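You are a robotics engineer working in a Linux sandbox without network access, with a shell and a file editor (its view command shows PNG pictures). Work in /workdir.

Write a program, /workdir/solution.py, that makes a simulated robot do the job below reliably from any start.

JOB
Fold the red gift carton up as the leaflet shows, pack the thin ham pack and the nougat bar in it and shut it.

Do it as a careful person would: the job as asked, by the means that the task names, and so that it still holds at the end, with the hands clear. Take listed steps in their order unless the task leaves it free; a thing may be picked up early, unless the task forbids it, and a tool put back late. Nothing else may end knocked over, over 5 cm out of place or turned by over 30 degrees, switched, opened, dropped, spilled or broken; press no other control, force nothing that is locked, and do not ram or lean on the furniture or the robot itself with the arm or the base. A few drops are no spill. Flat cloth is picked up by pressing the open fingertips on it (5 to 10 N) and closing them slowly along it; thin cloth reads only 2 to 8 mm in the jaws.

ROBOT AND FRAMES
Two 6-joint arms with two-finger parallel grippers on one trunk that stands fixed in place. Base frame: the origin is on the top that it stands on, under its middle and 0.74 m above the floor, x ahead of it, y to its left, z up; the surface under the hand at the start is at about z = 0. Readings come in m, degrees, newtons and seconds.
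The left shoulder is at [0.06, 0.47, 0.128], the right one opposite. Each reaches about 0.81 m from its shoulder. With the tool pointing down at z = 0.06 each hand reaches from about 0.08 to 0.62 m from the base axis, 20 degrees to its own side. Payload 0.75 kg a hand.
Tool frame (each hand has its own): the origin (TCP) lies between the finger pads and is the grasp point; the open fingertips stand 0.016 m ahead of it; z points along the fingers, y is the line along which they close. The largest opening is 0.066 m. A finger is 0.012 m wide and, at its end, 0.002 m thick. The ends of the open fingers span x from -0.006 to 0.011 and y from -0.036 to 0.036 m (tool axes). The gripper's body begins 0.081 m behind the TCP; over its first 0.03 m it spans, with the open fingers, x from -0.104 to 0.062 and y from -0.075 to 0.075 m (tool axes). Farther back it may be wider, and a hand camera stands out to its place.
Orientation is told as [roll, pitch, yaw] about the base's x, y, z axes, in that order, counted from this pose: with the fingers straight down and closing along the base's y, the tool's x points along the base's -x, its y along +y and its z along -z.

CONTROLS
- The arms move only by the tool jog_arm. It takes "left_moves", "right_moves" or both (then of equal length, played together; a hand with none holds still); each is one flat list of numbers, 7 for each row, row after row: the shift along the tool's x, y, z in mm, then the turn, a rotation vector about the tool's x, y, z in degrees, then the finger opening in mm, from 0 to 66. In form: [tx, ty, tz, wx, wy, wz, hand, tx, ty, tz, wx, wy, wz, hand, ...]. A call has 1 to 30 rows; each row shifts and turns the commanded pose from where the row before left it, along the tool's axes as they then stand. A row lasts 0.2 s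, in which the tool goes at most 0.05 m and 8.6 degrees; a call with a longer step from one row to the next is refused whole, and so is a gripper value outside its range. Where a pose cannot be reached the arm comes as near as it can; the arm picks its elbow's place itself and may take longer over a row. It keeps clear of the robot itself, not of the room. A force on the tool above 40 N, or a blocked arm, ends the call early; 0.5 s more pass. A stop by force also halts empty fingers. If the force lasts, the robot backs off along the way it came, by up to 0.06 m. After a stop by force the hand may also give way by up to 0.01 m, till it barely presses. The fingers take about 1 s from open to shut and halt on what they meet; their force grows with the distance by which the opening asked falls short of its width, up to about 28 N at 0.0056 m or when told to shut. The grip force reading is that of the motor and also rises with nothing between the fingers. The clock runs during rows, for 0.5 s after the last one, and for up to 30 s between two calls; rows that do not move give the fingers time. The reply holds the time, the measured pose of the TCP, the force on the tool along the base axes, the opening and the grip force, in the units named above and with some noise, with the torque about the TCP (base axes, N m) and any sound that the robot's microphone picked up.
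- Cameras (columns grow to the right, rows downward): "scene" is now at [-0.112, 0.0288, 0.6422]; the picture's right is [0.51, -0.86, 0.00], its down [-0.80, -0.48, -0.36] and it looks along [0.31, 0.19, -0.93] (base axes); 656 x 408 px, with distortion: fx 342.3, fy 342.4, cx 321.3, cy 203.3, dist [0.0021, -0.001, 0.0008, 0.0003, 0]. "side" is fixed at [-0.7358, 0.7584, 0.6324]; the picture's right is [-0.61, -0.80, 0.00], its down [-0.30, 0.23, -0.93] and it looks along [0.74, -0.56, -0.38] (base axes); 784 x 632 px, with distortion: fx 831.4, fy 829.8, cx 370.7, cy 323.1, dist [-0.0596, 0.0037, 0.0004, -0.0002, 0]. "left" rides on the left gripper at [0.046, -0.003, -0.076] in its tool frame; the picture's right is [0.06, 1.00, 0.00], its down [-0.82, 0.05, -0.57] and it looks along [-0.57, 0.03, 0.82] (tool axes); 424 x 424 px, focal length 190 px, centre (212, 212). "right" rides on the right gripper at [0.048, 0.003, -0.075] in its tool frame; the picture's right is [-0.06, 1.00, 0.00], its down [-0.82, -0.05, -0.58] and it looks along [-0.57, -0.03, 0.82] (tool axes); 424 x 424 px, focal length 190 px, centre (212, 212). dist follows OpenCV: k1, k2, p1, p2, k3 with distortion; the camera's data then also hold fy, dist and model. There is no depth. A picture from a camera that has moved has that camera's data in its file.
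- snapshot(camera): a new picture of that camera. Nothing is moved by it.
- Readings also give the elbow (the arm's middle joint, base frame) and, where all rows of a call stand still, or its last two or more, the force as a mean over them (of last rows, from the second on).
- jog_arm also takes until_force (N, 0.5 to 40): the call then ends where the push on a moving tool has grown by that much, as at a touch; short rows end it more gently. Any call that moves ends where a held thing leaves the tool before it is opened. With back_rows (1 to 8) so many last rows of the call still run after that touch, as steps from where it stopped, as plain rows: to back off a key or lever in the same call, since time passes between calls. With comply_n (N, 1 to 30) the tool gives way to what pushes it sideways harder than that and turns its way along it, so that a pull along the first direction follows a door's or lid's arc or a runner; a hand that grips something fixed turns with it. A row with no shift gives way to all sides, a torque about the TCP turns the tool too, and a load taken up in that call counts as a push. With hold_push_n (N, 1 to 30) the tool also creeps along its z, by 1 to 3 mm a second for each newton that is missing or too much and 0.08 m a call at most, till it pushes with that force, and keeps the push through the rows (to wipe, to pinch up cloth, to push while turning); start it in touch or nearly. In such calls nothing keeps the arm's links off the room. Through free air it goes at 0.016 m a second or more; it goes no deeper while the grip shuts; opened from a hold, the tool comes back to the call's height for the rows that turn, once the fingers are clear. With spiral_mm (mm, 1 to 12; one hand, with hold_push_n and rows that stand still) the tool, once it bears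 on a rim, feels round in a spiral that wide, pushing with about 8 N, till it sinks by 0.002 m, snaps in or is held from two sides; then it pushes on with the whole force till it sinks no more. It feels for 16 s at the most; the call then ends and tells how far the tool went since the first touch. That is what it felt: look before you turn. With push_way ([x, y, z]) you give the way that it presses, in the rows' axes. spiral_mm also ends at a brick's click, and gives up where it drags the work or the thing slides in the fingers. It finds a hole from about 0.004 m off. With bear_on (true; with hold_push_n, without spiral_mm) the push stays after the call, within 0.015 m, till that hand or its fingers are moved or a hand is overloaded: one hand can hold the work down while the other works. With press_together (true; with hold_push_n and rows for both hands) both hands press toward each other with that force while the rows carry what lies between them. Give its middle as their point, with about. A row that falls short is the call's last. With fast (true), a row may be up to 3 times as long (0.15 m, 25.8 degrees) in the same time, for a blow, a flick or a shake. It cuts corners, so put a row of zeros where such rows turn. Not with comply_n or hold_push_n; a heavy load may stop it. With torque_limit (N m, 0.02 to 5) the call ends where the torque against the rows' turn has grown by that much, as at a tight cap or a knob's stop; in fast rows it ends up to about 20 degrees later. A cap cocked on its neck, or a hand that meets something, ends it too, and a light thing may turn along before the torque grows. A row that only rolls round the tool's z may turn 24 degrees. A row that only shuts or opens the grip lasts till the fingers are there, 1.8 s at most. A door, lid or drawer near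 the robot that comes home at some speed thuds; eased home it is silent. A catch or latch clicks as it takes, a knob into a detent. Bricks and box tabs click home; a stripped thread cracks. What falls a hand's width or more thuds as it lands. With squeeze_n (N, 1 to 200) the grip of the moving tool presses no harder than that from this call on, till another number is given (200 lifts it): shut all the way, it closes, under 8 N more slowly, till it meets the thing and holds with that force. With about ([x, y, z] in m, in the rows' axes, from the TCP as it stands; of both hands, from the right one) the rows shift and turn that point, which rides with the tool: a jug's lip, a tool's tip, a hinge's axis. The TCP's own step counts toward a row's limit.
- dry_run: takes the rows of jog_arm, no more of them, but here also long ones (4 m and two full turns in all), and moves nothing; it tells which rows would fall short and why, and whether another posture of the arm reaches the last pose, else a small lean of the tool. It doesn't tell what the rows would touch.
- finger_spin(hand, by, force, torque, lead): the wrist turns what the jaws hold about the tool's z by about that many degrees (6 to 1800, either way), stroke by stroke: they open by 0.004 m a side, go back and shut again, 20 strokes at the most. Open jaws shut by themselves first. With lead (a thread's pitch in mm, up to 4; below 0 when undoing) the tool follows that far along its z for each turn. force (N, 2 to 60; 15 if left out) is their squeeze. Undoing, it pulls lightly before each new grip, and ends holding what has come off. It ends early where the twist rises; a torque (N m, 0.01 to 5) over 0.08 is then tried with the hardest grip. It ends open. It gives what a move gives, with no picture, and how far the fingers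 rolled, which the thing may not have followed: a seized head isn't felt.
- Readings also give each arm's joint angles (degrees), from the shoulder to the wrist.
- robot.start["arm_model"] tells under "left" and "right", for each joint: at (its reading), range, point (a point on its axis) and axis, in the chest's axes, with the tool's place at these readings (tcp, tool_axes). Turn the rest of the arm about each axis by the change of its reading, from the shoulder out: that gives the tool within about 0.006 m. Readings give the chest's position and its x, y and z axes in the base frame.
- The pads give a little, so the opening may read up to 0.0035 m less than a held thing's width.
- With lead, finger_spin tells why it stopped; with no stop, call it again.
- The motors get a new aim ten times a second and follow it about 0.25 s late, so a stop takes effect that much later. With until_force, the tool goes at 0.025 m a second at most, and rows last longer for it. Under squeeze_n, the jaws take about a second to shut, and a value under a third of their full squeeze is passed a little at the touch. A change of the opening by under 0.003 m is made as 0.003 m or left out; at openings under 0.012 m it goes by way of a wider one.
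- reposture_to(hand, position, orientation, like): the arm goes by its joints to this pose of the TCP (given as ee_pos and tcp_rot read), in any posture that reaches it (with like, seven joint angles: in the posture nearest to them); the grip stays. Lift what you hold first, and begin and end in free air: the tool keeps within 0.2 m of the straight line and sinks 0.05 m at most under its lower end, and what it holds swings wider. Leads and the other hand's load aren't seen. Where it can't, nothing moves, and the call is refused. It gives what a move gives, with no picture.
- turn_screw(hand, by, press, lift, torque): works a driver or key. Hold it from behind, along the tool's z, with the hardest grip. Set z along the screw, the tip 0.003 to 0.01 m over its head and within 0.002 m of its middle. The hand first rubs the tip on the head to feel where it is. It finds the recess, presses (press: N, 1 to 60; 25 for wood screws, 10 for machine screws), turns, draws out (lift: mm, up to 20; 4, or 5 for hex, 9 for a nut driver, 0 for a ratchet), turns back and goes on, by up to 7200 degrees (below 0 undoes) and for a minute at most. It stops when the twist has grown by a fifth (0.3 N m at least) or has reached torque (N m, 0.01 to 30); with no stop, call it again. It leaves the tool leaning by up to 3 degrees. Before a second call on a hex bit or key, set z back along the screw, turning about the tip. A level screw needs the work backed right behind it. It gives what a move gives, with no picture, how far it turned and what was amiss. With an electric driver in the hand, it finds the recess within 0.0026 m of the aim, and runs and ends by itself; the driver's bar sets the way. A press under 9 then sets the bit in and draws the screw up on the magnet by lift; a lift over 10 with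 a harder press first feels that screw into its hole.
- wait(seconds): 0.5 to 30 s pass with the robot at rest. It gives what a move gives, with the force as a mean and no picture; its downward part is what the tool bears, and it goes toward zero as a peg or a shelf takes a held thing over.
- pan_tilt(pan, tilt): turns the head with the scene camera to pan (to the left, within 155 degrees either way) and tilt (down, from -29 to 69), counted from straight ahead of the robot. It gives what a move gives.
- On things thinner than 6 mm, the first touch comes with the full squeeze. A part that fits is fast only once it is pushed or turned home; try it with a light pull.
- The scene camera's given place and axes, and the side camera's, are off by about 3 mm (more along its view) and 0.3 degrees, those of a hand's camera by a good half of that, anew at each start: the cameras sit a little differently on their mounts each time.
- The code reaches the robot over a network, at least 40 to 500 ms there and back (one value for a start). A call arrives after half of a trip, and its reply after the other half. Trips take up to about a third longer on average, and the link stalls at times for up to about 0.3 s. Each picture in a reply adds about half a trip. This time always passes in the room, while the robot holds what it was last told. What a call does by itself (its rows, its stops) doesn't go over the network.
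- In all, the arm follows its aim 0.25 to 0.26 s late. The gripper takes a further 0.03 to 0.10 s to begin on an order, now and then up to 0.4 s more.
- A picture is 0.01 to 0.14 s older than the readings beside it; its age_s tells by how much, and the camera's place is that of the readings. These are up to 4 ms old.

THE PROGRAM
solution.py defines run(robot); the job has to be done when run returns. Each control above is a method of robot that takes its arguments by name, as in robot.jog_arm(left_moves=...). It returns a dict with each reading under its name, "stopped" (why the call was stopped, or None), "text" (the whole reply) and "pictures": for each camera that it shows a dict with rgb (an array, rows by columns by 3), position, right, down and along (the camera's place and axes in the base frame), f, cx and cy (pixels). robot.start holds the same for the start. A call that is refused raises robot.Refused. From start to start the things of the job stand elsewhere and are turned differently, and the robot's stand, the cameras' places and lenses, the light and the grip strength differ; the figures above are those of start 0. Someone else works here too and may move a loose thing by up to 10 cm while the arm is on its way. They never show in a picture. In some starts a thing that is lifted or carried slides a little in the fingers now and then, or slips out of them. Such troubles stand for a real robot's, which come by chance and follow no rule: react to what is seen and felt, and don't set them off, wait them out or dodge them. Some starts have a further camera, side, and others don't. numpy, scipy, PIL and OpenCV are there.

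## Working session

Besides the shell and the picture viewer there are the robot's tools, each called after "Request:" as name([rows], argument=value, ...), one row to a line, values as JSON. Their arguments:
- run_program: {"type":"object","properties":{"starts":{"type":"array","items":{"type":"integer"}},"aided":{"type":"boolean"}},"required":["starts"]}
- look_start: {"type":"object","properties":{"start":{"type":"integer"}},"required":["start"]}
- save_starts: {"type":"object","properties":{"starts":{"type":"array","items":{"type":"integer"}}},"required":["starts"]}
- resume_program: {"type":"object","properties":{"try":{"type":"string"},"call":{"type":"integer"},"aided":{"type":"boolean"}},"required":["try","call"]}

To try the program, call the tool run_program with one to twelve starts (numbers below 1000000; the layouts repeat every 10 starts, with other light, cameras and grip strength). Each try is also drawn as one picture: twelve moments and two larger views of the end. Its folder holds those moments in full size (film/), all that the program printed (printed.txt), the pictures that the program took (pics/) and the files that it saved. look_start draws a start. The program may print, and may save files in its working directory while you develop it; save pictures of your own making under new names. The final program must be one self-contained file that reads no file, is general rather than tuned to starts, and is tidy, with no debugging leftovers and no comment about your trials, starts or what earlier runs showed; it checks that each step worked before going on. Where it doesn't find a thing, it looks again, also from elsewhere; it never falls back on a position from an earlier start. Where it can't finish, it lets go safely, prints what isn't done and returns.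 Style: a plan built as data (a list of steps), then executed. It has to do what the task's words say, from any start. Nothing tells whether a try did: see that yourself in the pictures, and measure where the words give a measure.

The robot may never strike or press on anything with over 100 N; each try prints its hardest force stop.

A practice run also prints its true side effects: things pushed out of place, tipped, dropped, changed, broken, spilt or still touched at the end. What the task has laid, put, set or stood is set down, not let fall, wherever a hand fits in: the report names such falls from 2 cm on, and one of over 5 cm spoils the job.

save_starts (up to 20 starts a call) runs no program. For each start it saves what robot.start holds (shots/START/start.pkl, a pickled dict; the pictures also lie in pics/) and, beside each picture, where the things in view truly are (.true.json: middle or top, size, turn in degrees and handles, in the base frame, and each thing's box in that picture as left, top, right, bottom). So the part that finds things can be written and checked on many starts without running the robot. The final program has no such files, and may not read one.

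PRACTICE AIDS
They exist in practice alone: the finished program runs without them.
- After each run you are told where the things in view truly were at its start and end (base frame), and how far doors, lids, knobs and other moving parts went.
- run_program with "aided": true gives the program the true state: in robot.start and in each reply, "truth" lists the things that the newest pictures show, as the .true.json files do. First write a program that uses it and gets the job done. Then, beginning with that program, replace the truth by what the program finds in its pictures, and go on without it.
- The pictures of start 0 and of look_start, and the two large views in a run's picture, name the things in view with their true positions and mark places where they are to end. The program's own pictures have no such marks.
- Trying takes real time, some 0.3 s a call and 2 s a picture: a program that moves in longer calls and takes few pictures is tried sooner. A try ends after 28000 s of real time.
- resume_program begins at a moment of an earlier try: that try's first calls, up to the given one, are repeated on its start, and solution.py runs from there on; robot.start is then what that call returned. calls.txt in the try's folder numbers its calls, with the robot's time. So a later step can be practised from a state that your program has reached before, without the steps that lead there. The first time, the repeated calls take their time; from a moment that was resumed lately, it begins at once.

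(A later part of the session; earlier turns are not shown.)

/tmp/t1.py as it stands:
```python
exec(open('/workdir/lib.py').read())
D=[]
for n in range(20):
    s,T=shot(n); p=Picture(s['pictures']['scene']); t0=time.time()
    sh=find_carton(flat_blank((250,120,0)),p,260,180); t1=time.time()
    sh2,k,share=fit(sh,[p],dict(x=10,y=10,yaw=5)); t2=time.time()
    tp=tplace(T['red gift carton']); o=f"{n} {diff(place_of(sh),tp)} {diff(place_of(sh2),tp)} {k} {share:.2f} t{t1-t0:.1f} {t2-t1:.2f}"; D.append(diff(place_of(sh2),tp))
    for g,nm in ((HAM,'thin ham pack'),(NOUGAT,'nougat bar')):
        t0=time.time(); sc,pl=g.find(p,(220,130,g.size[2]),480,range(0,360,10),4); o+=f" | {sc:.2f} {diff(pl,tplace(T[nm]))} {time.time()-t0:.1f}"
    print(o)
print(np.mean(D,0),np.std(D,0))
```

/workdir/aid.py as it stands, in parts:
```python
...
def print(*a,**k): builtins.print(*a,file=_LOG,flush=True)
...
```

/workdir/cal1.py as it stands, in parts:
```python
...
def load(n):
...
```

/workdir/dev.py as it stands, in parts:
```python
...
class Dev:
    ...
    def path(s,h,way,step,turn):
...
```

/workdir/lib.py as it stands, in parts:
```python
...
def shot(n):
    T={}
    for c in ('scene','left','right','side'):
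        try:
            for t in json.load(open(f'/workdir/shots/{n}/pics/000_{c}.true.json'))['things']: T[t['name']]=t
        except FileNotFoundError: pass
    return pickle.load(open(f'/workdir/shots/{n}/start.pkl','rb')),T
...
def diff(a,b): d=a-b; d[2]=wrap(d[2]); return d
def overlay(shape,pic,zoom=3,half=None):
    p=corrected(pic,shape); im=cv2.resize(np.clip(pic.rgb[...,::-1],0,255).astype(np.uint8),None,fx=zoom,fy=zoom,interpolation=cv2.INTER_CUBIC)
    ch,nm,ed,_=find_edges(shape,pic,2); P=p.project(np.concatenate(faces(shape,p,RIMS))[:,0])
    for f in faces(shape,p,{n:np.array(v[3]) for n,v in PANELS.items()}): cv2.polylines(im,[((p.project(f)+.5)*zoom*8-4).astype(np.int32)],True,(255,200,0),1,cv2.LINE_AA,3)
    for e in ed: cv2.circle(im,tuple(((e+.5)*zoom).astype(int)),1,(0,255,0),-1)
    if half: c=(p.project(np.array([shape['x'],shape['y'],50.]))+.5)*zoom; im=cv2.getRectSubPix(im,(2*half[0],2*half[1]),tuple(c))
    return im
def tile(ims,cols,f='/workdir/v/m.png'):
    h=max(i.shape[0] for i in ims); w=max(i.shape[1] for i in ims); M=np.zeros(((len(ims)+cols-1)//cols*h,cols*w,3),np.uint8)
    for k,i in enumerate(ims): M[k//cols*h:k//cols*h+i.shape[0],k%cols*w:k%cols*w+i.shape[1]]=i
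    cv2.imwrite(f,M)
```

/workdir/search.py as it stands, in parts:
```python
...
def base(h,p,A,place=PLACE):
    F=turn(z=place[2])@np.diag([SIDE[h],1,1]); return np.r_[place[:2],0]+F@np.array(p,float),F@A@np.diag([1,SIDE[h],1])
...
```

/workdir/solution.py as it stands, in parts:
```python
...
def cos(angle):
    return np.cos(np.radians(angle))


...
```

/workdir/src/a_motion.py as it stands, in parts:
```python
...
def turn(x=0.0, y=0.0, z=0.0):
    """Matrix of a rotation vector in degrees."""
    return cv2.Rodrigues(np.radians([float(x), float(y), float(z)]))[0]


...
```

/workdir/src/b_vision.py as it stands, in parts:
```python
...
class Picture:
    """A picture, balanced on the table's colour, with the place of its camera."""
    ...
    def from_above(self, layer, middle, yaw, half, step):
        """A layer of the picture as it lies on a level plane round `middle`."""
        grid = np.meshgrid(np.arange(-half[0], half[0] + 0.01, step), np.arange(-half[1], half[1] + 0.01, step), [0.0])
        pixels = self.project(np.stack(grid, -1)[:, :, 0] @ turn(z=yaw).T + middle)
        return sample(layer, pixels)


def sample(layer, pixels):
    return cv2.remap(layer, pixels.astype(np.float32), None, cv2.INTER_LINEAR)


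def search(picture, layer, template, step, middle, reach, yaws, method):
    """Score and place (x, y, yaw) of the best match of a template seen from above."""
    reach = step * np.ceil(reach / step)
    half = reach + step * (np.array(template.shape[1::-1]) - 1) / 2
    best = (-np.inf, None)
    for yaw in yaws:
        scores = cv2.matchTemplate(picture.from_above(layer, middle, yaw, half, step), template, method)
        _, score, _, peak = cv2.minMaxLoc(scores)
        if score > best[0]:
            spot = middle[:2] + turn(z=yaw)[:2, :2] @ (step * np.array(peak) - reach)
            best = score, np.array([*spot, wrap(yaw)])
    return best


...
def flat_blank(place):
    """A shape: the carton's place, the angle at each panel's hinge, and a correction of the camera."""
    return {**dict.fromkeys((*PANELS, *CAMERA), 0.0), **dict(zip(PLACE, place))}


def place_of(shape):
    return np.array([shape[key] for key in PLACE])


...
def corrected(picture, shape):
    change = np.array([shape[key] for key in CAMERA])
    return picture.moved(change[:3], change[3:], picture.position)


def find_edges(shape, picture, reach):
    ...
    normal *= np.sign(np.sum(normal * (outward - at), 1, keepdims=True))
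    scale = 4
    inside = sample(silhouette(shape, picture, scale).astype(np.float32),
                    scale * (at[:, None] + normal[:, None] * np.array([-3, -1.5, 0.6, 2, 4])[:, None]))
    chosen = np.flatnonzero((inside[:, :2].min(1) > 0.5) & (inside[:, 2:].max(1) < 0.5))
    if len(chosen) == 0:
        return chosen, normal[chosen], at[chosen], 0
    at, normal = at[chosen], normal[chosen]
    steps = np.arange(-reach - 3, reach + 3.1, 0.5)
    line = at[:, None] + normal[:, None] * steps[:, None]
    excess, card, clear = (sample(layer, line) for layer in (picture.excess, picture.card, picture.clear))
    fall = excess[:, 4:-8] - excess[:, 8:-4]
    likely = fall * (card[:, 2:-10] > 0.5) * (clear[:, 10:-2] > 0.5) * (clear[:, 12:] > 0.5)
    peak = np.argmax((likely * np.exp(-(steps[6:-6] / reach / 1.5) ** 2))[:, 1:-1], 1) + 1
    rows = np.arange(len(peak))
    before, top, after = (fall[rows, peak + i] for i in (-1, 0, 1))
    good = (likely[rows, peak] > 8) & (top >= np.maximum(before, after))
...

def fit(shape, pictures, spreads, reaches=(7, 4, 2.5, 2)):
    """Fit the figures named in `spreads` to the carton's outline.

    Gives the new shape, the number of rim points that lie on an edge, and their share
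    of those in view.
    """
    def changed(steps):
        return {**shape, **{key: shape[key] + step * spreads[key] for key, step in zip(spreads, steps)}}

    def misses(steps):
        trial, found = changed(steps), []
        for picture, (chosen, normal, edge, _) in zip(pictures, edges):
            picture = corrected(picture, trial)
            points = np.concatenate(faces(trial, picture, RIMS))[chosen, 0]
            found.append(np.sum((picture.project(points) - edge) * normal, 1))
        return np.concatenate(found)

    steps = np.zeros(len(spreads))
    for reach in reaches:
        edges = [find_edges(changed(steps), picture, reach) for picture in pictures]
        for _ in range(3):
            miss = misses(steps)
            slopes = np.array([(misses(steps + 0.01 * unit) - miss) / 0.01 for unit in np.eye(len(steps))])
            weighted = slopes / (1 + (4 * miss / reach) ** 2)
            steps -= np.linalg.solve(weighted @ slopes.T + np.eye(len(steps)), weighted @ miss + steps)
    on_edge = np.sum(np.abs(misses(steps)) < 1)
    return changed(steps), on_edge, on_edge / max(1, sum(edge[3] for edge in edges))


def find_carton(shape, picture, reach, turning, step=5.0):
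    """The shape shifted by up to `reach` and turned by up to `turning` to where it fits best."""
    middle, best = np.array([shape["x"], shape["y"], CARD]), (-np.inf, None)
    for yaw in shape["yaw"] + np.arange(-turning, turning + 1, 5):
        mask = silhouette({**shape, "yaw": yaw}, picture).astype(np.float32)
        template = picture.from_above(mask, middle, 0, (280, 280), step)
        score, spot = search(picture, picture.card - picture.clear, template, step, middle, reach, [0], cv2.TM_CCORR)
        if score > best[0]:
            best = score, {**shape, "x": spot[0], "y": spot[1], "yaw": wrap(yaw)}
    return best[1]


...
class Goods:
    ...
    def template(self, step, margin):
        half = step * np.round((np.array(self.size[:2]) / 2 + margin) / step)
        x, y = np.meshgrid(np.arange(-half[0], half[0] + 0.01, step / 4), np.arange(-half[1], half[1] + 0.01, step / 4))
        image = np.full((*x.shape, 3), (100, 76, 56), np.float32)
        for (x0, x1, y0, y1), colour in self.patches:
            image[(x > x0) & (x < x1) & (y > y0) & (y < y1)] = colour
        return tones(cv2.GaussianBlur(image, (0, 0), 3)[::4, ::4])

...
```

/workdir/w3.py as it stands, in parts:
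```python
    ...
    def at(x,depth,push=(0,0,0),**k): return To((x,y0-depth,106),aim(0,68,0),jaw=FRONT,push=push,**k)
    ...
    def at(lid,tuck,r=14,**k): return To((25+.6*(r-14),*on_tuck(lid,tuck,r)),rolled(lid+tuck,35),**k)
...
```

View /workdir/v/m.png

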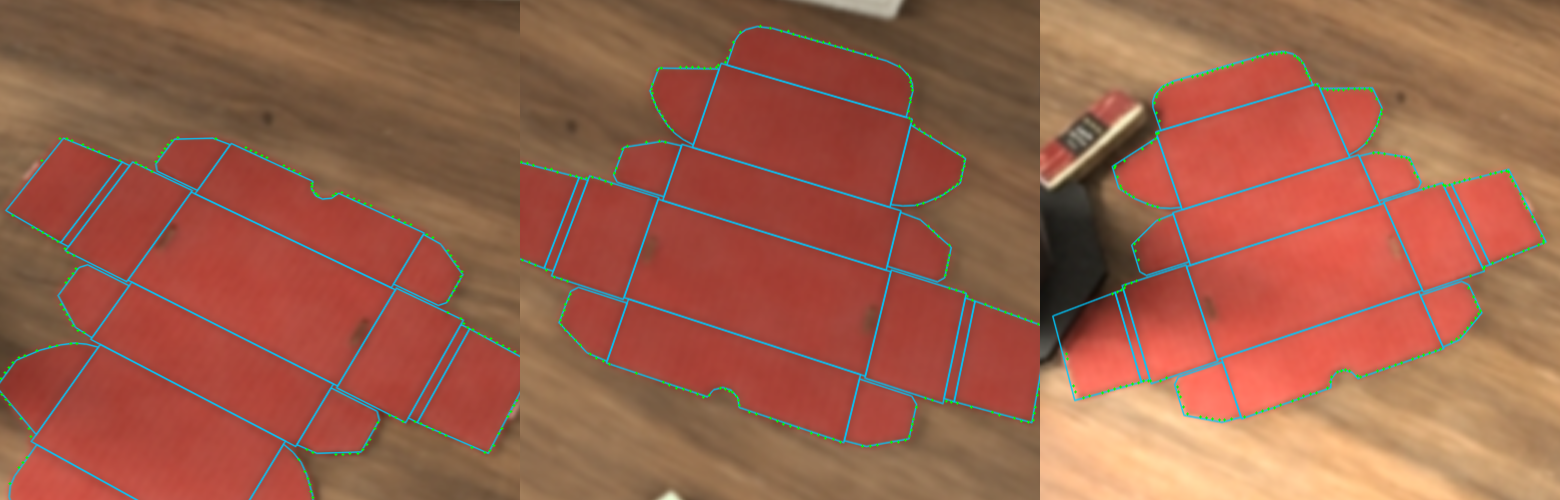

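```bash
cd /workdir && python - <<'E'
s=open('src/b_vision.py').read()
s=s.replace('''def search(picture, layer, template, step, middle, reach, yaws, method):''','''def overlap(image, template):
    return cv2.matchTemplate(image, template, cv2.TM_CCORR)


def likeness(image, template):
    """Correlation with the template, marked down where the pattern is much fainter."""
    strength = cv2.matchTemplate(image, template, cv2.TM_CCOEFF) / np.sum((template - template.mean((0, 1))) ** 2)
    return cv2.matchTemplate(image, template, cv2.TM_CCOEFF_NORMED) * np.clip(strength / 0.6, 0, 1)


def search(picture, layer, template, step, middle, reach, yaws, match):''')
s=s.replace("scores = cv2.matchTemplate(picture.from_above(layer, middle, yaw, half, step), template, method)\n        _, score, _, peak = cv2.minMaxLoc(scores)","_, score, _, peak = cv2.minMaxLoc(match(picture.from_above(layer, middle, yaw, half, step), template))")
s=s.replace("reach, [0], cv2.TM_CCORR)","reach, [0], overlap)")
s=s.replace('''reach, yaws,
                      cv2.TM_CCOEFF_NORMED)''','''reach, yaws,
                      likeness)''')
a=s.index("    steps = np.arange(-reach - 3"); b=s.index("def fit(")
s=s[:a]+'''    steps = np.arange(-reach, reach + 0.1, 0.5)

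    def profile(layer, shift):
        return sample(layer, at[:, None] + normal[:, None] * (steps[:, None] + shift))

    fall = profile(picture.excess, -1) - profile(picture.excess, 1)
    likely = fall * (profile(picture.card, -2) > 0.5) * (profile(picture.clear, 3) + profile(picture.clear, 4) > 1)
    peak = np.argmax((likely * np.exp(-(steps / reach / 1.5) ** 2))[:, 1:-1], 1) + 1
    rows = np.arange(len(peak))
    before, top, after = (fall[rows, peak + i] for i in (-1, 0, 1))
    good = (likely[rows, peak] > 6) & (top >= np.maximum(before, after))
    offset = steps[peak] + 0.25 * (before - after) / np.minimum(before - 2 * top + after, -1e-6)
    known = picture.card + picture.clear
    in_view = np.minimum(profile(known, -2), profile(known, 4))[:, len(steps) // 2] > 0.9
    return chosen[good], normal[good], (at + normal * offset[:, None])[good], np.sum(in_view | good)


'''+s[b:]
open('src/b_vision.py','w').write(s)
E
python /tmp/t1.py | cut -c1-150; for r in 032 037 040 041; do echo $r; cut -c1-110 runs/${r}_start0/log.txt | sed 's/|.*//' ; done; head -30 runs/040_start0/calls.txt | tail -5
```

```text
0 [-1.  9.  0.] [1.5 5.7 0.2] 220 0.73 t1.0 0.07 | 0.80 [-1.4  4.2 -1. ] 0.8 | 0.83 [-0.2  6.   3. ] 0.9
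1 [5. 6. 2.] [3.5 4.9 0.1] 213 0.69 t0.7 0.06 | 0.83 [ 5.1  7.7 -3. ] 0.8 | 0.89 [-0.6  3.4  3. ] 0.8
2 [ 0.  1. -2.] [-0.1 -1.  -0.5] 206 0.72 t0.7 0.06 | 0.79 [ 1.3 -1.2  4. ] 0.9 | 0.83 [-1.8  3.3  4. ] 0.8
3 [ 0.  5. -1.] [0.1 2.8 0.2] 245 0.82 t0.7 0.05 | 0.89 [1.9 5.  2. ] 0.8 | 0.84 [ 0.2  2.7 -6. ] 0.8
4 [-6. -6. -2.] [-4.8 -3.5 -0.1] 200 0.67 t0.7 0.05 | 0.81 [-9. -7. -3.] 0.8 | 0.83 [-3.9  1.1  4. ] 0.8
5 [-2. -6.  2.] [-5.1 -2.5 -0.4] 226 0.76 t0.7 0.06 | 0.87 [-4.3 -1.9  2. ] 0.8 | 0.84 [-2.6 -0.4 -3. ] 0.8
6 [ 2. -1. -1.] [-0.2 -1.4 -0.3] 199 0.66 t0.6 0.05 | 0.67 [-4.7 -6.2 -7. ] 0.8 | 0.87 [-3.2 -1.5 -2. ] 0.9
7 [ 2. -2.  2.] [0.3 1.3 0.4] 230 0.79 t0.7 0.05 | 0.86 [-1.1  0.7 -1. ] 0.8 | 0.87 [ 0.6 -0.2  1. ] 0.8
8 [3. 2. 0.] [4.2 0.7 0.4] 206 0.69 t0.7 0.06 | 0.82 [ 2.7  5.  -2. ] 0.8 | 0.87 [ 4.6 -1.1 -1. ] 0.8
9 [-1. -1. -1.] [-1.9  0.2 -0.2] 241 0.80 t0.7 0.06 | 0.77 [ 0.  0. -5.] 0.8 | 0.81 [-4.3  1.5 -6. ] 0.8
10 [ 4. -1.  0.] [ 3.8 -2.7 -0. ] 205 0.71 t0.7 0.06 | 0.73 [ 1.1 -4.4 -1. ] 0.9 | 0.88 [ 0.8 -2.9  3. ] 0.9
11 [0. 1. 2.] [1.1 0.1 0.5] 259 0.84 t0.7 0.05 | 0.84 [-1.4 -1.5 -3. ] 0.8 | 0.93 [2.  0.3 3. ] 0.8
12 [ 0.  6. -2.] [-0.1  4.5 -0.5] 229 0.79 t0.7 0.06 | 0.84 [2.7 6.6 4. ] 0.9 | 0.89 [-0.4  7.1  4. ] 0.8
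13 [ 0. -5. -1.] [ 1.  -4.   0.3] 258 0.83 t0.7 0.05 | 0.88 [ 0.9 -3.9  2. ] 1.0 | 0.87 [ 3.4 -2.  -6. ] 1.1
14 [ 4. -6. -2.] [ 4.8 -2.4  0. ] 186 0.61 t1.1 0.08 | 0.70 [-1. -3. -3.] 1.1 | 0.84 [ 7.4 -3.   4. ] 0.9
15 [ 8. -1.  2.] [ 7.1 -1.2 -0.2] 199 0.67 t0.7 0.06 | 0.85 [ 4.5 -0.8  2. ] 0.8 | 0.85 [ 7.7 -5.2 -3. ] 0.9
16 [ 7. -1. -1.] [ 4.3 -0.4 -0. ] 241 0.81 t0.7 0.06 | 0.70 [-1.6 -8.8 -7. ] 0.8 | 0.84 [ 4.7 -0.1 -2. ] 0.8
17 [-3.  3.  2.] [-5.8  5.   0.8] 230 0.78 t0.7 0.05 | 0.90 [-6.2  3.1 -1. ] 0.9 | 0.90 [-2.1  7.3  1. ] 0.8
18 [-2.  2.  0.] [0.6 3.3 0.4] 241 0.80 t0.7 0.05 | 0.82 [-0.7  2.  -2. ] 0.8 | 0.78 [-0.3  6.3 -1. ] 0.9
19 [-1. -1. -1.] [-2.6  1.6  0.1] 218 0.73 t0.7 0.06 | 0.79 [-2.9  2.5  5. ] 1.0 | 0.83 [-4.3  1.5 -6. ] 0.9
[0.6 0.5 0.1] [3.4 2.9 0.3]
032
start [3.5]
pushed [20.6] moved[ 2.  -0.3  0. ] 
lifted 2 [22.3] B=3 moved[2.1 0.6 0. ] tilt=3 
lifted 8 [24.2] F=3 B=8 Lo=1 Ro=1 moved[2.1 0.6 0. ] tilt=8 
lifted 16 [26.4] F=7 B=14 Lo=2 moved[1.3 1.8 0. ] tilt=14 
lifted 24 [28.7] F=8 B=22 Lo=3 Ro=3 moved[1.7 3.8 0. ] tilt=22 
lifted 31 [31.0] B=29 Lo=4 Ro=4 moved[2.  5.7 0. ] tilt=29 
held [35.5] moved[1.2 6.9 0. ] tilt=30 
released [37.8] F=1 B=11 Lo=2 Ro=2 moved[1.3 1.8 0. ] tilt=11
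under [40.9] moved[1.3 1.8 0. ] tilt=11 
floor down [49.7] F=17 Lo=1 Ro=1 moved[2.1 0.6 0. ] 
over [54.7] F=140 Lfe=-10 Lo=0 Rfe=-10 Ro=0 moved[2.1 0.6 0. ] 
held [65.2] F=141 Lfe=-13 Rfe=-13 moved[2.1 0.6 1. ] 
released [68.4] F=84 Lfe=-0 Rfe=-0 moved[2.1 0.6 1. ]
cage [88.5] B=12 moved[2.1 0.6 1. ] 
up [93.0] B=79 lid=9 moved[2.1 0.6 1. ] 
back [99.9] B=43 lid=1 moved[2.1 0.6 0. ]
over [115.0] lid=20 Lbe=-4 Li=1 moved[3.1 0.5 0. ] 
held [125.5] Lbe=-7 moved[ 3.  -0.5  0. ] 
released [130.2] B=82 lid=8 tuck=1 Lbe=-1 Rbe=-1 moved[ 3.  -0.5  0. ]
037
start [137.2] lid=8 tuck=1 Lbe=-1 Li=1 Rbe=-1
half Rbe [152.3] F=83 B=85 Rbe=75 moved[1.2 0.8 0. ] 
pinch Rbe [155.7] B=83 Rbe=155 Rw=1 moved[1.2 0.8 0. ] 
free [161.4] B=78 Rbe=88 moved[1.2 0.8 0. ]
half Rfe [170.2] F=86 Rfe=76 moved[1.2 0.8 0. ] 
pinch Rfe [174.1] F=82 Rfe=155 moved[1.2 0.8 0. ] 
free [179.8] F=78 Rfe=88 moved[1.2 0.8 0. ]
pushed [200.0] 
lifted [203.7] Rt=32 Ri=18 moved[0.2 1.  0. ] 
released [208.3] Ro=1 Rt=14 Ri=6 moved[0.2 1.  0. ]
under [211.7] moved[0.2 1.  0. ] 
45 [214.8] Lo=1 Ro=26 Rt=28 Ri=13 moved[0.2 1.  0. ] 
90 [218.0] Rfe=89 Rbe=89 Ro=88 Rt=25 Ri=12 moved[0.2 1.  0. ] 
flat [221.8] Rfe=88 Rbe=88 Ro=86 Rt=78 Ri=16 moved[0.2 1.  0. ] 
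open [225.9] Ro=82 Rt=76 Ri=13 moved[1.2 0.8 0. ] 
astride [228.9] Rfe=90 Rbe=90 Ro=90 Rt=78 moved[1.2 0.8 0. ] 
down [232.1] Rt=82 Ri=73 moved[1.2 0.8 0. ] 
pinched [235.3] lid=5 Rt=72 Ri=109 moved[0.2 1.  0. ] 
dict_keys(['stopped', 'text', 'time_s', 'left_ee_pos', 'left_tcp_rot', 'left_wrist_force', 'left_wrist_torque'
pressed [237.9] moved[0.2 1.  0. ] 
free [242.1] Ri=107 moved[0.2 1.  0. ]
040
 [408.7] F=89 moved[-1.3 -1.8 -3. ]
half Lw [415.2] B=90 Lw=80 
pinch Lw [418.6] B=89 lid=5 tuck=0 Lw=164 
free [426.3] Lw=96
 [445.9] moved[ 1.  -0.1  0. ]
half Rw [459.5] B=91 lid=10 Ri=86 Rw=77 moved[0.1 1.  0. ] 
pinch Rw [462.8] lid=6 Rw=159 moved[0.1 1.  0. ] 
free [470.5] lid=5 Rw=94 moved[0.1 1.  0. ]
tuck held [479.9] lid=9 tuck=-2 moved[0.1 1.  0. ] 
bent [483.4] B=87 lid=-58 tuck=90 moved[0.1 1.  0. ] 
free [493.7] B=89 lid=-33 moved[0.1 1.  0. ]
done [500.4] tuck=50 moved[-0.9  1.1  0. ]
gripped [514.6] moved[-0.9  1.1  0. ] 
lowered [527.3] 
packed [535.0] moved[-1.4 -2.9 -1. ]
    [-3.7  2.5 12. ] 0.0 0
gripped [551.8] moved[-1.4 -2.9 -1. ] 
lowered [560.0] 
packed [567.5]
    [-1.8  2.2 28. ] 180.0 0
held [580.9]
behind [589.5] lid=-32 moved[-1.1 -0.9  0. ] 
40 [593.1] B=92 lid=22 tuck=40 moved[-1.4 -3.9 -2. ] 
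caged [596.0] lid=14 tuck=62 moved[-1.4 -3.9 -2. ] 
tucked [600.1] B=91 lid=20 tuck=91 moved[-1.5 -4.9 -2. ] 
entered [603.8] lid=39 tuck=103 Lw=98 moved[-2.5 -4.8 -2. ] 
B off [607.9] B=92 lid=14 tuck=63 Lw=96 moved[-2.5 -4.8 -2. ] 
FAILED a move was stopped: stopped in row 4 (right hand): the held thing left the tool; the commanded pose is 
041
behind [589.7] lid=-32 moved[-0.1 -1.   0. ] tilt=2 
52 [594.5] B=91 lid=48 Lw=100 moved[-1.2 -1.9  0. ] 
opened [597.6] lid=46 moved[-1.3 -2.9 -1. ] 
caged [601.1] lid=49 tuck=60 moved[-1.3 -2.9 -1. ] 
tucked [605.2] lid=55 tuck=114 Lw=102 moved[-1.3 -2.9 -1. ] 
entered [608.8] lid=64 tuck=117 Lw=106 moved[-1.2 -1.9 -1. ] 
B off [612.3] lid=68 tuck=104 Lw=116 moved[-1.2 -1.9 -1. ] 
pressed [617.8] lid=92 tuck=88 Lw=96 moved[-2.3 -2.8 -1. ] 
free [627.1] moved[-2.3 -2.8 -1. ]
later [638.7] moved[-2.3 -2.8 -1. ]
26 31.6 s snapshot
27 35.5 s wait
28 35.7 s snapshot
29 36.1 s snapshot
30 37.8 s jog_arm
```

```bash
cd /workdir && python - <<'E'
s=open('src/b_vision.py').read()
a=s.index("    likely = fall *"); b=s.index("    offset = steps[peak]")
s=s[:a]+'''    likely = fall * (profile(picture.card, -2) > 0.5) * (profile(picture.clear, 3) + profile(picture.clear, 4) > 1)
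    likely[:, 1:-1] *= fall[:, 1:-1] >= np.maximum(fall[:, :-2], fall[:, 2:])
    peak = np.argmax((likely * np.exp(-(steps / reach / 1.5) ** 2))[:, 1:-1], 1) + 1
    rows = np.arange(len(peak))
    before, top, after = (fall[rows, peak + i] for i in (-1, 0, 1))
    good = likely[rows, peak] > 6
'''+s[b:]
open('src/b_vision.py','w').write(s)
E
python /tmp/t1.py | cut -d'|' -f1 | awk '{printf "%s %s; ", $(NF-3), $(NF-2)}'
cat > /tmp/t3.py <<'E'
exec(open('/workdir/lib.py').read())
import re
from PIL import Image
KEY={'F':'front','B':'back','lid':'lid','tuck':'tuck'}
for s_ in ('left','right'):
    for n_,k_ in (('front ear','fe'),('back ear','be'),('outer wall','o'),('wall top','t'),('inner wall','i'),('wing','w')): KEY[s_[0].upper()+k_]=s_+' '+n_
def frames(run):
    d=f'/workdir/runs/{run}_start0'; tm={int(l.split()[0]):float(l.split()[1]) for l in open(d+'/calls.txt')}
    fs=sorted(glob.glob(d+'/pics/*_scene.png'),key=lambda f:int(f.split('/')[-1].split('_')[0]))
    L=[l for l in open(d+'/log.txt') if re.search(r'\[\d+\.\d\]',l)]
    S=pickle.load(open(d+'/states.pkl','rb')) if os.path.exists(d+'/states.pkl') else None
    return fs,L,S
def pic(f):
    j=json.load(open(f[:-4]+'.json')); j['rgb']=np.array(Image.open(f).convert('RGB')); return Picture(j)
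if __name__=='__main__':
  for r in ('032','037','039','040','041'):
    fs,L,S=frames(r); print(r,len(fs),len(L),S and next(iter(pickle.loads(v)[1] for v in S.values())))
E
python /tmp/t3.py
```

```text
293 0.97; 295 0.96; 282 0.99; 295 0.98; 273 0.91; 294 0.99; 287 0.95; 289 0.99; 293 0.98; 293 0.98; 281 0.98; 299 0.97; 284 0.98; 305 0.98; 288 0.94; 274 0.93; 289 0.97; 288 0.98; 297 0.99; 291 0.98; 0.1] [3.3; 032 21 20 None
037 20 20 [316.   3. -80.]
039 34 34 [316.   3. -80.]
040 26 25 [316.   3. -80.]
041 11 10 [312.   5. -84.]
```

```bash
cd /workdir && cat >> /tmp/t3.py <<'E'
def dataset():
    ang={}; out=[]
    for r in ('032','037','039','040','041'):
        fs,L,S=frames(r); base=np.array([316,6,-80.])
        if len(fs)>len(L): fs=fs[1:] if r!='032' else fs[:len(L)]
        for i,(f,l) in enumerate(zip(fs,L)):
            t=float(re.search(r'\[(\d+\.\d)\]',l).group(1)); l=l.split('|')[0]
            if S:
                k=min(S,key=lambda k:abs(k-t)); _,base,a0=pickle.loads(S[k])
                if i==0: ang=dict(a0)
            for k,v in re.findall(r'(\w+)=(-?\d+)',l): ang[k]=float(v)
            m=re.search(r'moved\[(.*?)\]',l); d=np.array(m.group(1).split(),float) if m else np.zeros(3)
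            pl=base+np.r_[turn(z=base[2])[:2,:2]@d[:2],d[2]]
            sh=flat_blank(pl); sh.update({KEY[k]:v for k,v in ang.items() if k in KEY})
            if 'tilt=' in l and r=='032':
                sh['floor']=sh['back']; c=turn(z=pl[2])[:2,1]*43.5*(1-cos(sh['floor'])); sh['x']-=c[0]; sh['y']-=c[1]
            out.append((r+' '+l.split('[')[0],f,sh))
    return out
E
cat > /tmp/t4.py <<'E'
src=open('/tmp/t3.py').read(); exec(src.replace("if __name__=='__main__':","if 0:"))
D=dataset(); rng=np.random.default_rng(0)
p0=pic(D[0][1]); c,k,s=fit(D[0][2],[p0],dict(zip(CAMERA,[3,3,4,.3,.3,.3]))); print([round(c[k],2) for k in CAMERA],k,s)
ims=[]
for tag,f,sh in D:
    if not re.search(sys.argv[1],tag): continue
    p=corrected(pic(f),c); sp=dict(x=6,y=6,yaw=3); sp.update({k:(4 if k in('front','back') else 8 if k in ('lid','tuck') else 5) for k in PANELS if k!='floor' or sh['floor']})
    g={**sh,**{k:sh[k]+rng.normal()*v*.6 for k,v in sp.items()}}; t0=time.time()
    e,k,s=fit(g,[p],sp); d=diff(place_of(e),place_of(sh)); d[:2]=turn(z=-sh['yaw'])[:2,:2]@d[:2]
    print(tag.ljust(16),d,k,round(s,2),' '.join(f"{a}:{e[b]-sh[b]:.0f}" for a,b in KEY.items() if abs(e[b]-sh[b])>(1.5 if a in 'FB' else 7 if len(a)==2 or a[1]in'fb' else 3)),f'{time.time()-t0:.1f}s'); ims.append(overlay(e,p,2,(185,130)))
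tile(ims[:20],4)
E
python /tmp/t4.py 'start|released|floor down|back|free|done|packed|held|later|clicked|040  |cage |pushed'
```

```text
[np.float64(0.39), np.float64(-1.59), np.float64(-2.43), np.float64(-0.18), np.float64(0.0), np.float64(-0.28)] 298 0.9834983498349835
032 start        [-0. -0.  0.] 297 0.98  0.2s
032 pushed       [-1.9  2.9  0.1] 297 0.99  0.2s
032 held         [0.3 0.1 0.2] 156 0.93 F:2 B:2 0.2s
032 released     [-1.5  1.3 -0.6] 76 0.37 F:4 0.2s
032 floor down   [-1.5  2.9 -0.2] 152 0.72 F:7 B:-8 lid:-3 0.2s
032 held         [-0.2  2.5 -0.7] 175 0.89 B:3 0.2s
032 released     [-0.9  4.1 -0.8] 179 0.9 F:3 0.2s
032 cage         [-0.8  3.9 -0.7] 165 0.89 F:-6 tuck:4 0.2s
032 back         [-0.2  3.9  0.4] 148 0.61 B:-2 lid:-11 0.2s
032 held         [-0.7  4.1 -0.3] 84 0.33 F:-4 B:2 lid:-9 0.2s
032 released     [-0.6  3.8 -0.7] 73 0.31 F:4 B:-3 0.2s
037 start        [0.5 2.  0.4] 163 0.54 B:-6 lid:-3 tuck:4 0.2s
037 free         [-0.3  3.3 -0.1] 229 0.93 F:4 Lbe:-9 0.2s
037 free         [-0.6  3.1 -0.2] 215 0.95 F:3 0.2s
037 pushed       [ 0.2  4.2 -0.5] 223 0.88 F:2 0.2s
037 released     [ 0.2  3.4 -0.3] 227 0.87 F:-2 0.3s
037 free         [ 0.1  4.3 -0.1] 154 0.81 F:-2 0.3s
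039 clicked      [-0.7  4.7 -0.1] 172 0.82 F:-3 0.3s
039 free         [-0.3  4.6  0.5] 144 0.72 tuck:6 0.2s
039 free         [-0.4  3.3  0.4] 184 0.91 F:-2 0.3s
039 pushed       [-0.8  3.4  0.3] 191 0.93 F:-4 0.2s
039 released     [-0.4  3.6  0.4] 197 0.96 F:-4 0.2s
039 free         [-0.4  4.4 -0. ] 130 0.93  0.2s
039 clicked      [-0.6  4.4 -0.3] 140 0.75 F:2 tuck:15 0.2s
039 ends done    [-0.1  4.3 -0.1] 201 0.98 F:-4 Li:-8 0.2s
039 free         [ 0.3  4.2 -0.4] 146 0.95 B:3 lid:-5 tuck:4 0.2s
039 free         [-0.5  4.3 -0. ] 147 0.94  0.2s
039 free         [-0.4  3.7  0. ] 165 0.94 F:-5 0.2s
039 done         [-0.1  3.6  0.2] 202 0.98  0.2s
040              [-0.6  4.2 -0.1] 154 0.96 Lbe:-12 0.2s
040 free         [-0.3  4.4 -0.2] 131 0.87 F:3 tuck:5 0.2s
040              [-0.7  4.5 -0.1] 148 0.97 F:2 Li:7 0.2s
040 free         [-0.8  3.7 -0.1] 119 0.88 F:-2 tuck:-5 0.2s
040 tuck held    [-0.9  3.9 -0.1] 94 0.75 F:3 lid:4 tuck:10 0.2s
040 free         [-0.5  4.1 -0.5] 105 0.7 tuck:5 Rbe:7 0.2s
040 done         [-0.   3.9 -0.2] 173 0.91 lid:4 0.2s
040 packed       [-0.1  3.9  0.3] 184 0.92  0.2s
040 packed       [0.  3.8 0.4] 182 0.91  0.2s
040 held         [-0.2  3.8  0.3] 180 0.89 F:2 tuck:3 0.2s
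041 free         [0.1 4.3 0.3] 131 0.97 F:-2 lid:5 Rbe:7 0.2s
041 later        [-0.2  4.4  0.4] 155 0.99 tuck:-4 Rt:7 0.2s
```

```bash
cd /workdir && sed -i "s/fs=fs\[1:\] if r!='032' else fs\[:len(L)\]/fs=fs[1:]/" /tmp/t3.py && python /tmp/t4.py 'start|released|floor down|back|free|done|packed|held|later|clicked|040  |cage |pushed'
```

```text
[np.float64(-0.64), np.float64(-1.41), np.float64(-2.05), np.float64(-0.2), np.float64(0.13), np.float64(-0.32)] 298 0.9966555183946488
032 start        [ 0.1 -0.   0.1] 298 0.99  0.2s
032 pushed       [-0.8  1.   0. ] 174 0.95  0.2s
032 held         [ 0.4 -2.7  0.1] 157 0.92 F:2 B:2 0.2s
032 released     [ 0.  -0.5  0. ] 164 0.96  0.2s
032 floor down   [-0.2 -0.   0.2] 186 0.83  0.2s
032 held         [-0.5  0.1 -0.7] 178 0.89 B:2 0.2s
032 released     [-1.1  1.3 -0.9] 168 0.89 F:2 0.2s
032 cage         [-0.6  1.2 -0.7] 231 0.97 F:-5 0.2s
032 back         [-0.4  1.   0.3] 218 0.87 lid:-4 0.2s
032 held         [-0.7  0.9 -0.6] 81 0.32 F:-4 B:2 lid:-9 0.2s
032 released     [ 0.2  1.5 -0.4] 259 0.94 F:4 0.2s
037 start        [ 0.5 -0.4  0.3] 162 0.54 B:-6 tuck:4 0.2s
037 free         [-0.4  0.7 -0.1] 229 0.93 F:4 Lbe:-9 0.2s
037 free         [-0.6  0.4 -0.3] 217 0.95 F:3 0.2s
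037 pushed       [ 0.1  1.5 -0.5] 224 0.88 F:2 0.2s
037 released     [ 0.1  0.7 -0.3] 227 0.88 F:-2 0.2s
037 free         [-0.   1.6 -0.1] 148 0.81 F:-2 0.2s
039 clicked      [-0.8  2.  -0.2] 177 0.84 F:-3 0.2s
039 free         [-0.1  1.8  0.4] 190 0.92 F:-2 0.2s
039 free         [-0.3  0.6  0.4] 186 0.91 F:-2 0.2s
039 pushed       [-0.7  0.6  0.2] 190 0.93 F:-4 0.2s
039 released     [-0.3  0.8  0.3] 198 0.96 F:-4 0.2s
039 free         [-0.4  1.7 -0. ] 130 0.94  0.2s
039 clicked      [-0.6  1.7 -0.3] 140 0.75 F:2 tuck:15 0.2s
039 ends done    [-0.1  1.6 -0.2] 201 0.97 F:-4 Li:-8 0.2s
039 free         [ 0.3  1.6 -0.5] 146 0.95 B:3 lid:-5 tuck:3 0.2s
039 free         [-0.4  1.7 -0.1] 148 0.95  0.2s
039 free         [-0.4  1.   0. ] 166 0.95 F:-5 0.2s
039 done         [-0.1  0.9  0.2] 199 0.97 tuck:3 0.2s
040              [-0.6  1.5 -0.2] 152 0.96 Lbe:-11 0.2s
040 free         [-0.5  1.8 -0.1] 131 0.88 F:3 tuck:4 0.2s
040              [-0.7  1.8 -0.1] 149 0.97 F:2 Li:7 0.2s
040 free         [-0.7  1.1 -0.1] 118 0.88 F:-2 tuck:-4 0.2s
040 tuck held    [-1.2  1.2 -0.1] 91 0.72 F:3 lid:5 tuck:9 0.2s
040 free         [-0.5  1.4 -0.4] 108 0.72 tuck:4 Rbe:7 0.2s
040 done         [ 0.1  1.2 -0.2] 175 0.93 lid:3 0.2s
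040 packed       [0.  1.2 0.3] 185 0.92  0.2s
040 packed       [0.2 1.1 0.4] 181 0.91  0.2s
040 held         [-0.1  1.1  0.3] 176 0.9 F:2 0.2s
041 free         [0.2 1.6 0.3] 131 0.98 F:-2 lid:5 Rbe:7 0.2s
041 later        [-0.1  1.7  0.3] 156 1.0 tuck:-4 Rt:7 0.2s
```

View /workdir/v/m.png

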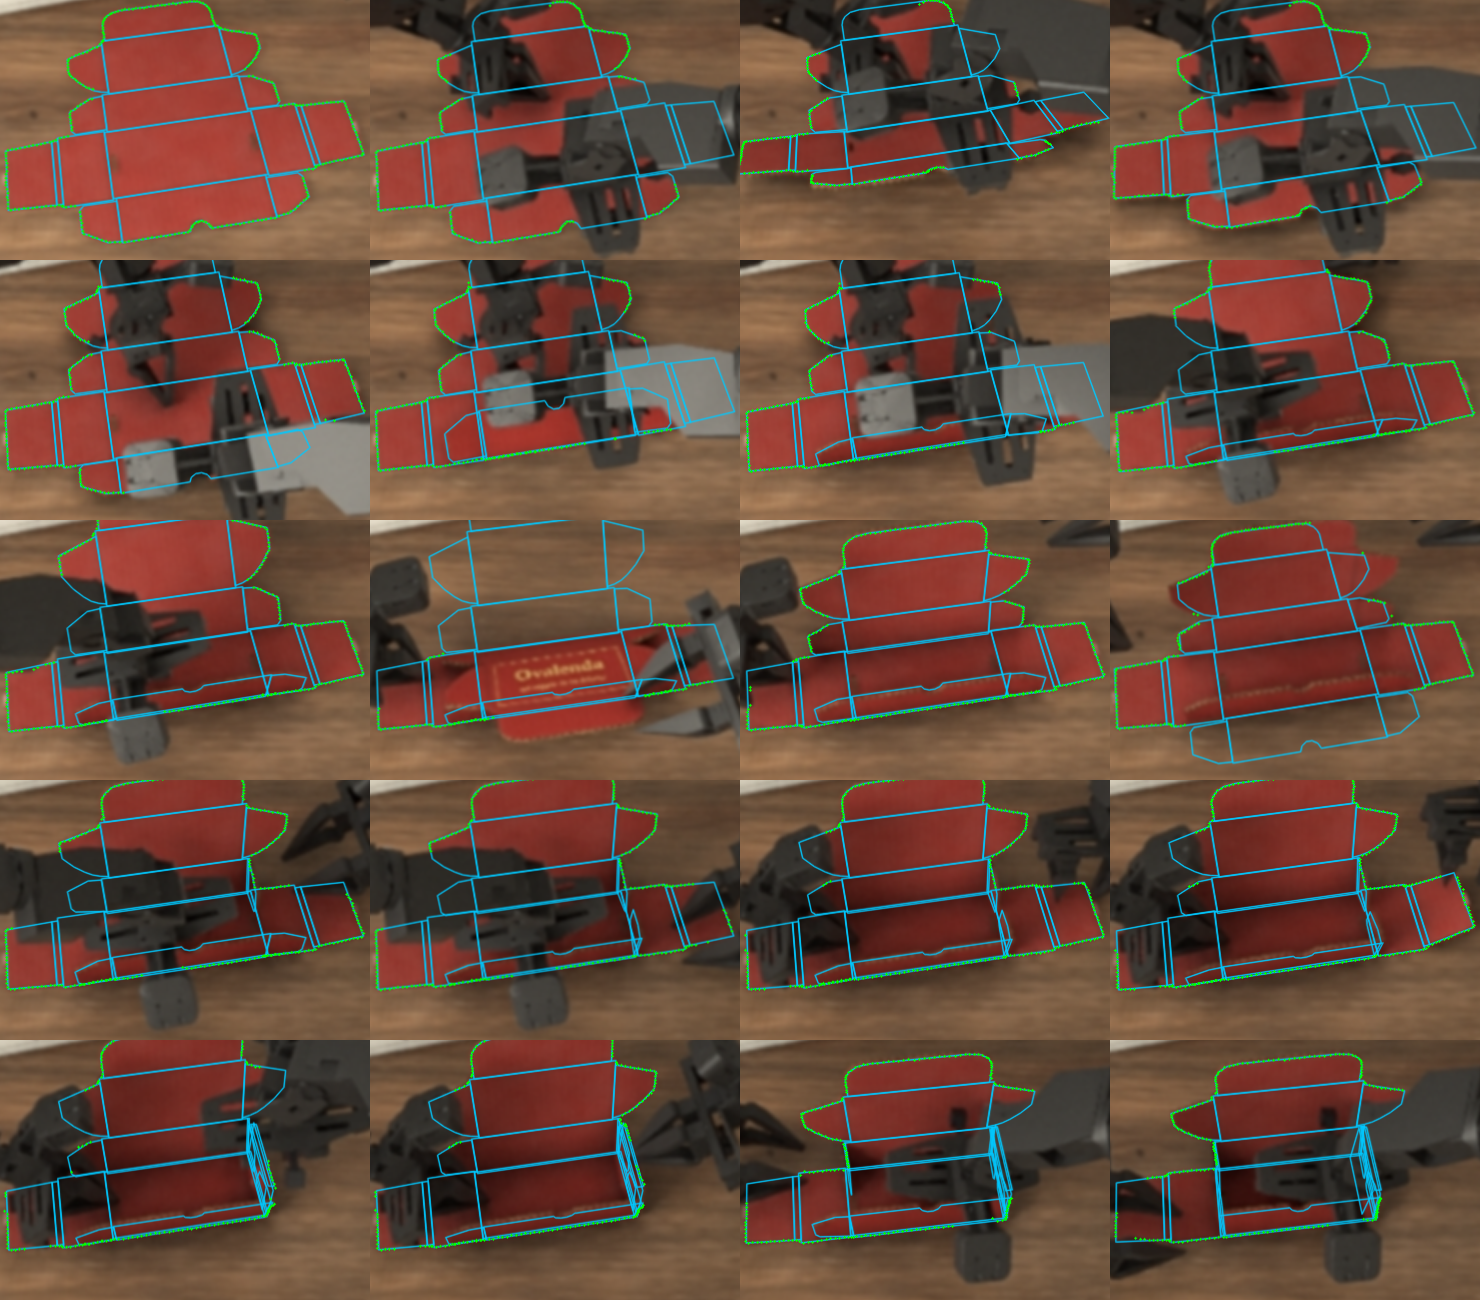

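```bash
cd /workdir && grep -n "def run" -A28 runs/027_start0/solution.py | cut -c1-220 | head -50; cat > /tmp/t5.py <<'E'
exec(open('/workdir/lib.py').read())
np.set_printoptions(precision=3)
for n in (0,3,7,12,18):
    s,T=shot(n); print(s['chest position'],s['chest axes'][0],s['arm_model']['left']['joints'][1]['point'] if 'joints' in s['arm_model']['left'] else list(s['arm_model']['left'])[:3],s['left_ee_pos'],s['right_ee_pos'],s['left_tcp_rot'],s['right_tcp_rot'],T['gift box leaflet']['centre'],T['gift box leaflet']['yaw'])
out,T,sc,am=pickle.load(open('runs/027_start0/cal.pkl','rb'))
tile([cv2.resize(c['rgb'][...,::-1],(212,212)) for h,r,c in out[:21]],7)
E
python /tmp/t5.py
```

```text
269:def run(robot):
270-    d=Car(robot); d.take(robot.pan_tilt(pan=0,tilt=58)); d.verb=False
271-    rng=np.random.default_rng(1); out=[]; sc=d.snap('scene')['scene']
272-    park={'left':[-230,0,220],'right':[230,0,220]}
273-    for h,s,az in (('right',1,180),('left',-1,0)):
274-        oth='left' if h=='right' else 'right'
275-        d.mv(**{oth:[dict(p=[-s*300,-20,200])]})
276-        n=0
277-        while n<22:
278-            R=tool(az+rng.uniform(-50,50),rng.uniform(0,50),rng.uniform(-130,130))
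279-            aim=np.array([s*rng.uniform(0,110),rng.uniform(-40,120),0])
280-            look=R@[-.57,0,.82]; look=unit(look+R@[.45,0,.3])
281-            if look[2]>-.55: continue
282-            z=rng.uniform(140,260); c=aim+look*(z/look[2]); p=c-R@[46-3,0,-76-16]
283-            if p[2]<45: continue
284-            try: d.mv(**{h:[dict(p=p,R=R,o=66),dict(n=2)]})
285-            except RuntimeError: continue
286-            out.append((h,{k:v for k,v in d.last.items() if k.startswith(h)},d.snap(h)[h])); n+=1
287-        d.mv(**{h:[dict(p=[s*200,0,150],R=tool(az,20,0))]})
288-    save((out,d.T,sc,robot.start.get('arm_model')),'cal.pkl')
289-    d.mv(left=[dict(p=[-60,0,60],R=tool(0,20,0),o=0)]); d.mv(left=[dict(p=[-60,0,15])],fix=1)
290-    for f in (3,8):
291-        p=d.tg['left'][0]; d.mv(left=[dict(p=[p[0],p[1],7]),dict(F=[0,0,-f],n=2)]); st(d,'left','down',0); d.snap('scene')
292-        d.mv(left=[dict(p=[p[0],p[1]-40,7],n=8)]); d.snap('scene'); st(d,'left','drag',0)
293-        d.mv(left=[dict(p=[p[0]+30,p[1]-40,7],n=8)]); d.snap('scene'); st(d,'left','drag',0)
294-        d.mv(left=[dict(p=[p[0],p[1],7],n=8)]); d.snap('scene'); st(d,'left','drag',0)
[0.0, -0.0002, 0.1281] [1.0, -0.0004, 0.0] ['at', 'range', 'point'] [0.4079, 0.3333, 0.2352] [0.337, -0.1006, 0.245] [0.4, 1.0, -0.1] [-1.0, 0.7, 0.3] [0.626, 0.24, 0.133] -75.0Traceback (most recent call last):
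  File "/tmp/t5.py", line 4, in <module>
    s,T=shot(n); print(s['chest position'],s['chest axes'][0],s['arm_model']['left']['joints'][1]['point'] if 'joints' in s['arm_model']['left'] else list(s['arm_model']['left'])[:3],s['left_ee_pos'],s['right_ee_pos'],s['left_tcp_rot'],s['right_tcp_rot'],T['gift box leaflet']['centre'],T['gift box leaflet']['yaw'])
                                                                                                                                                                                                                                                               ~^^^^^^^^^^^^^^^^^^^^
KeyError: 'gift box leaflet'
```

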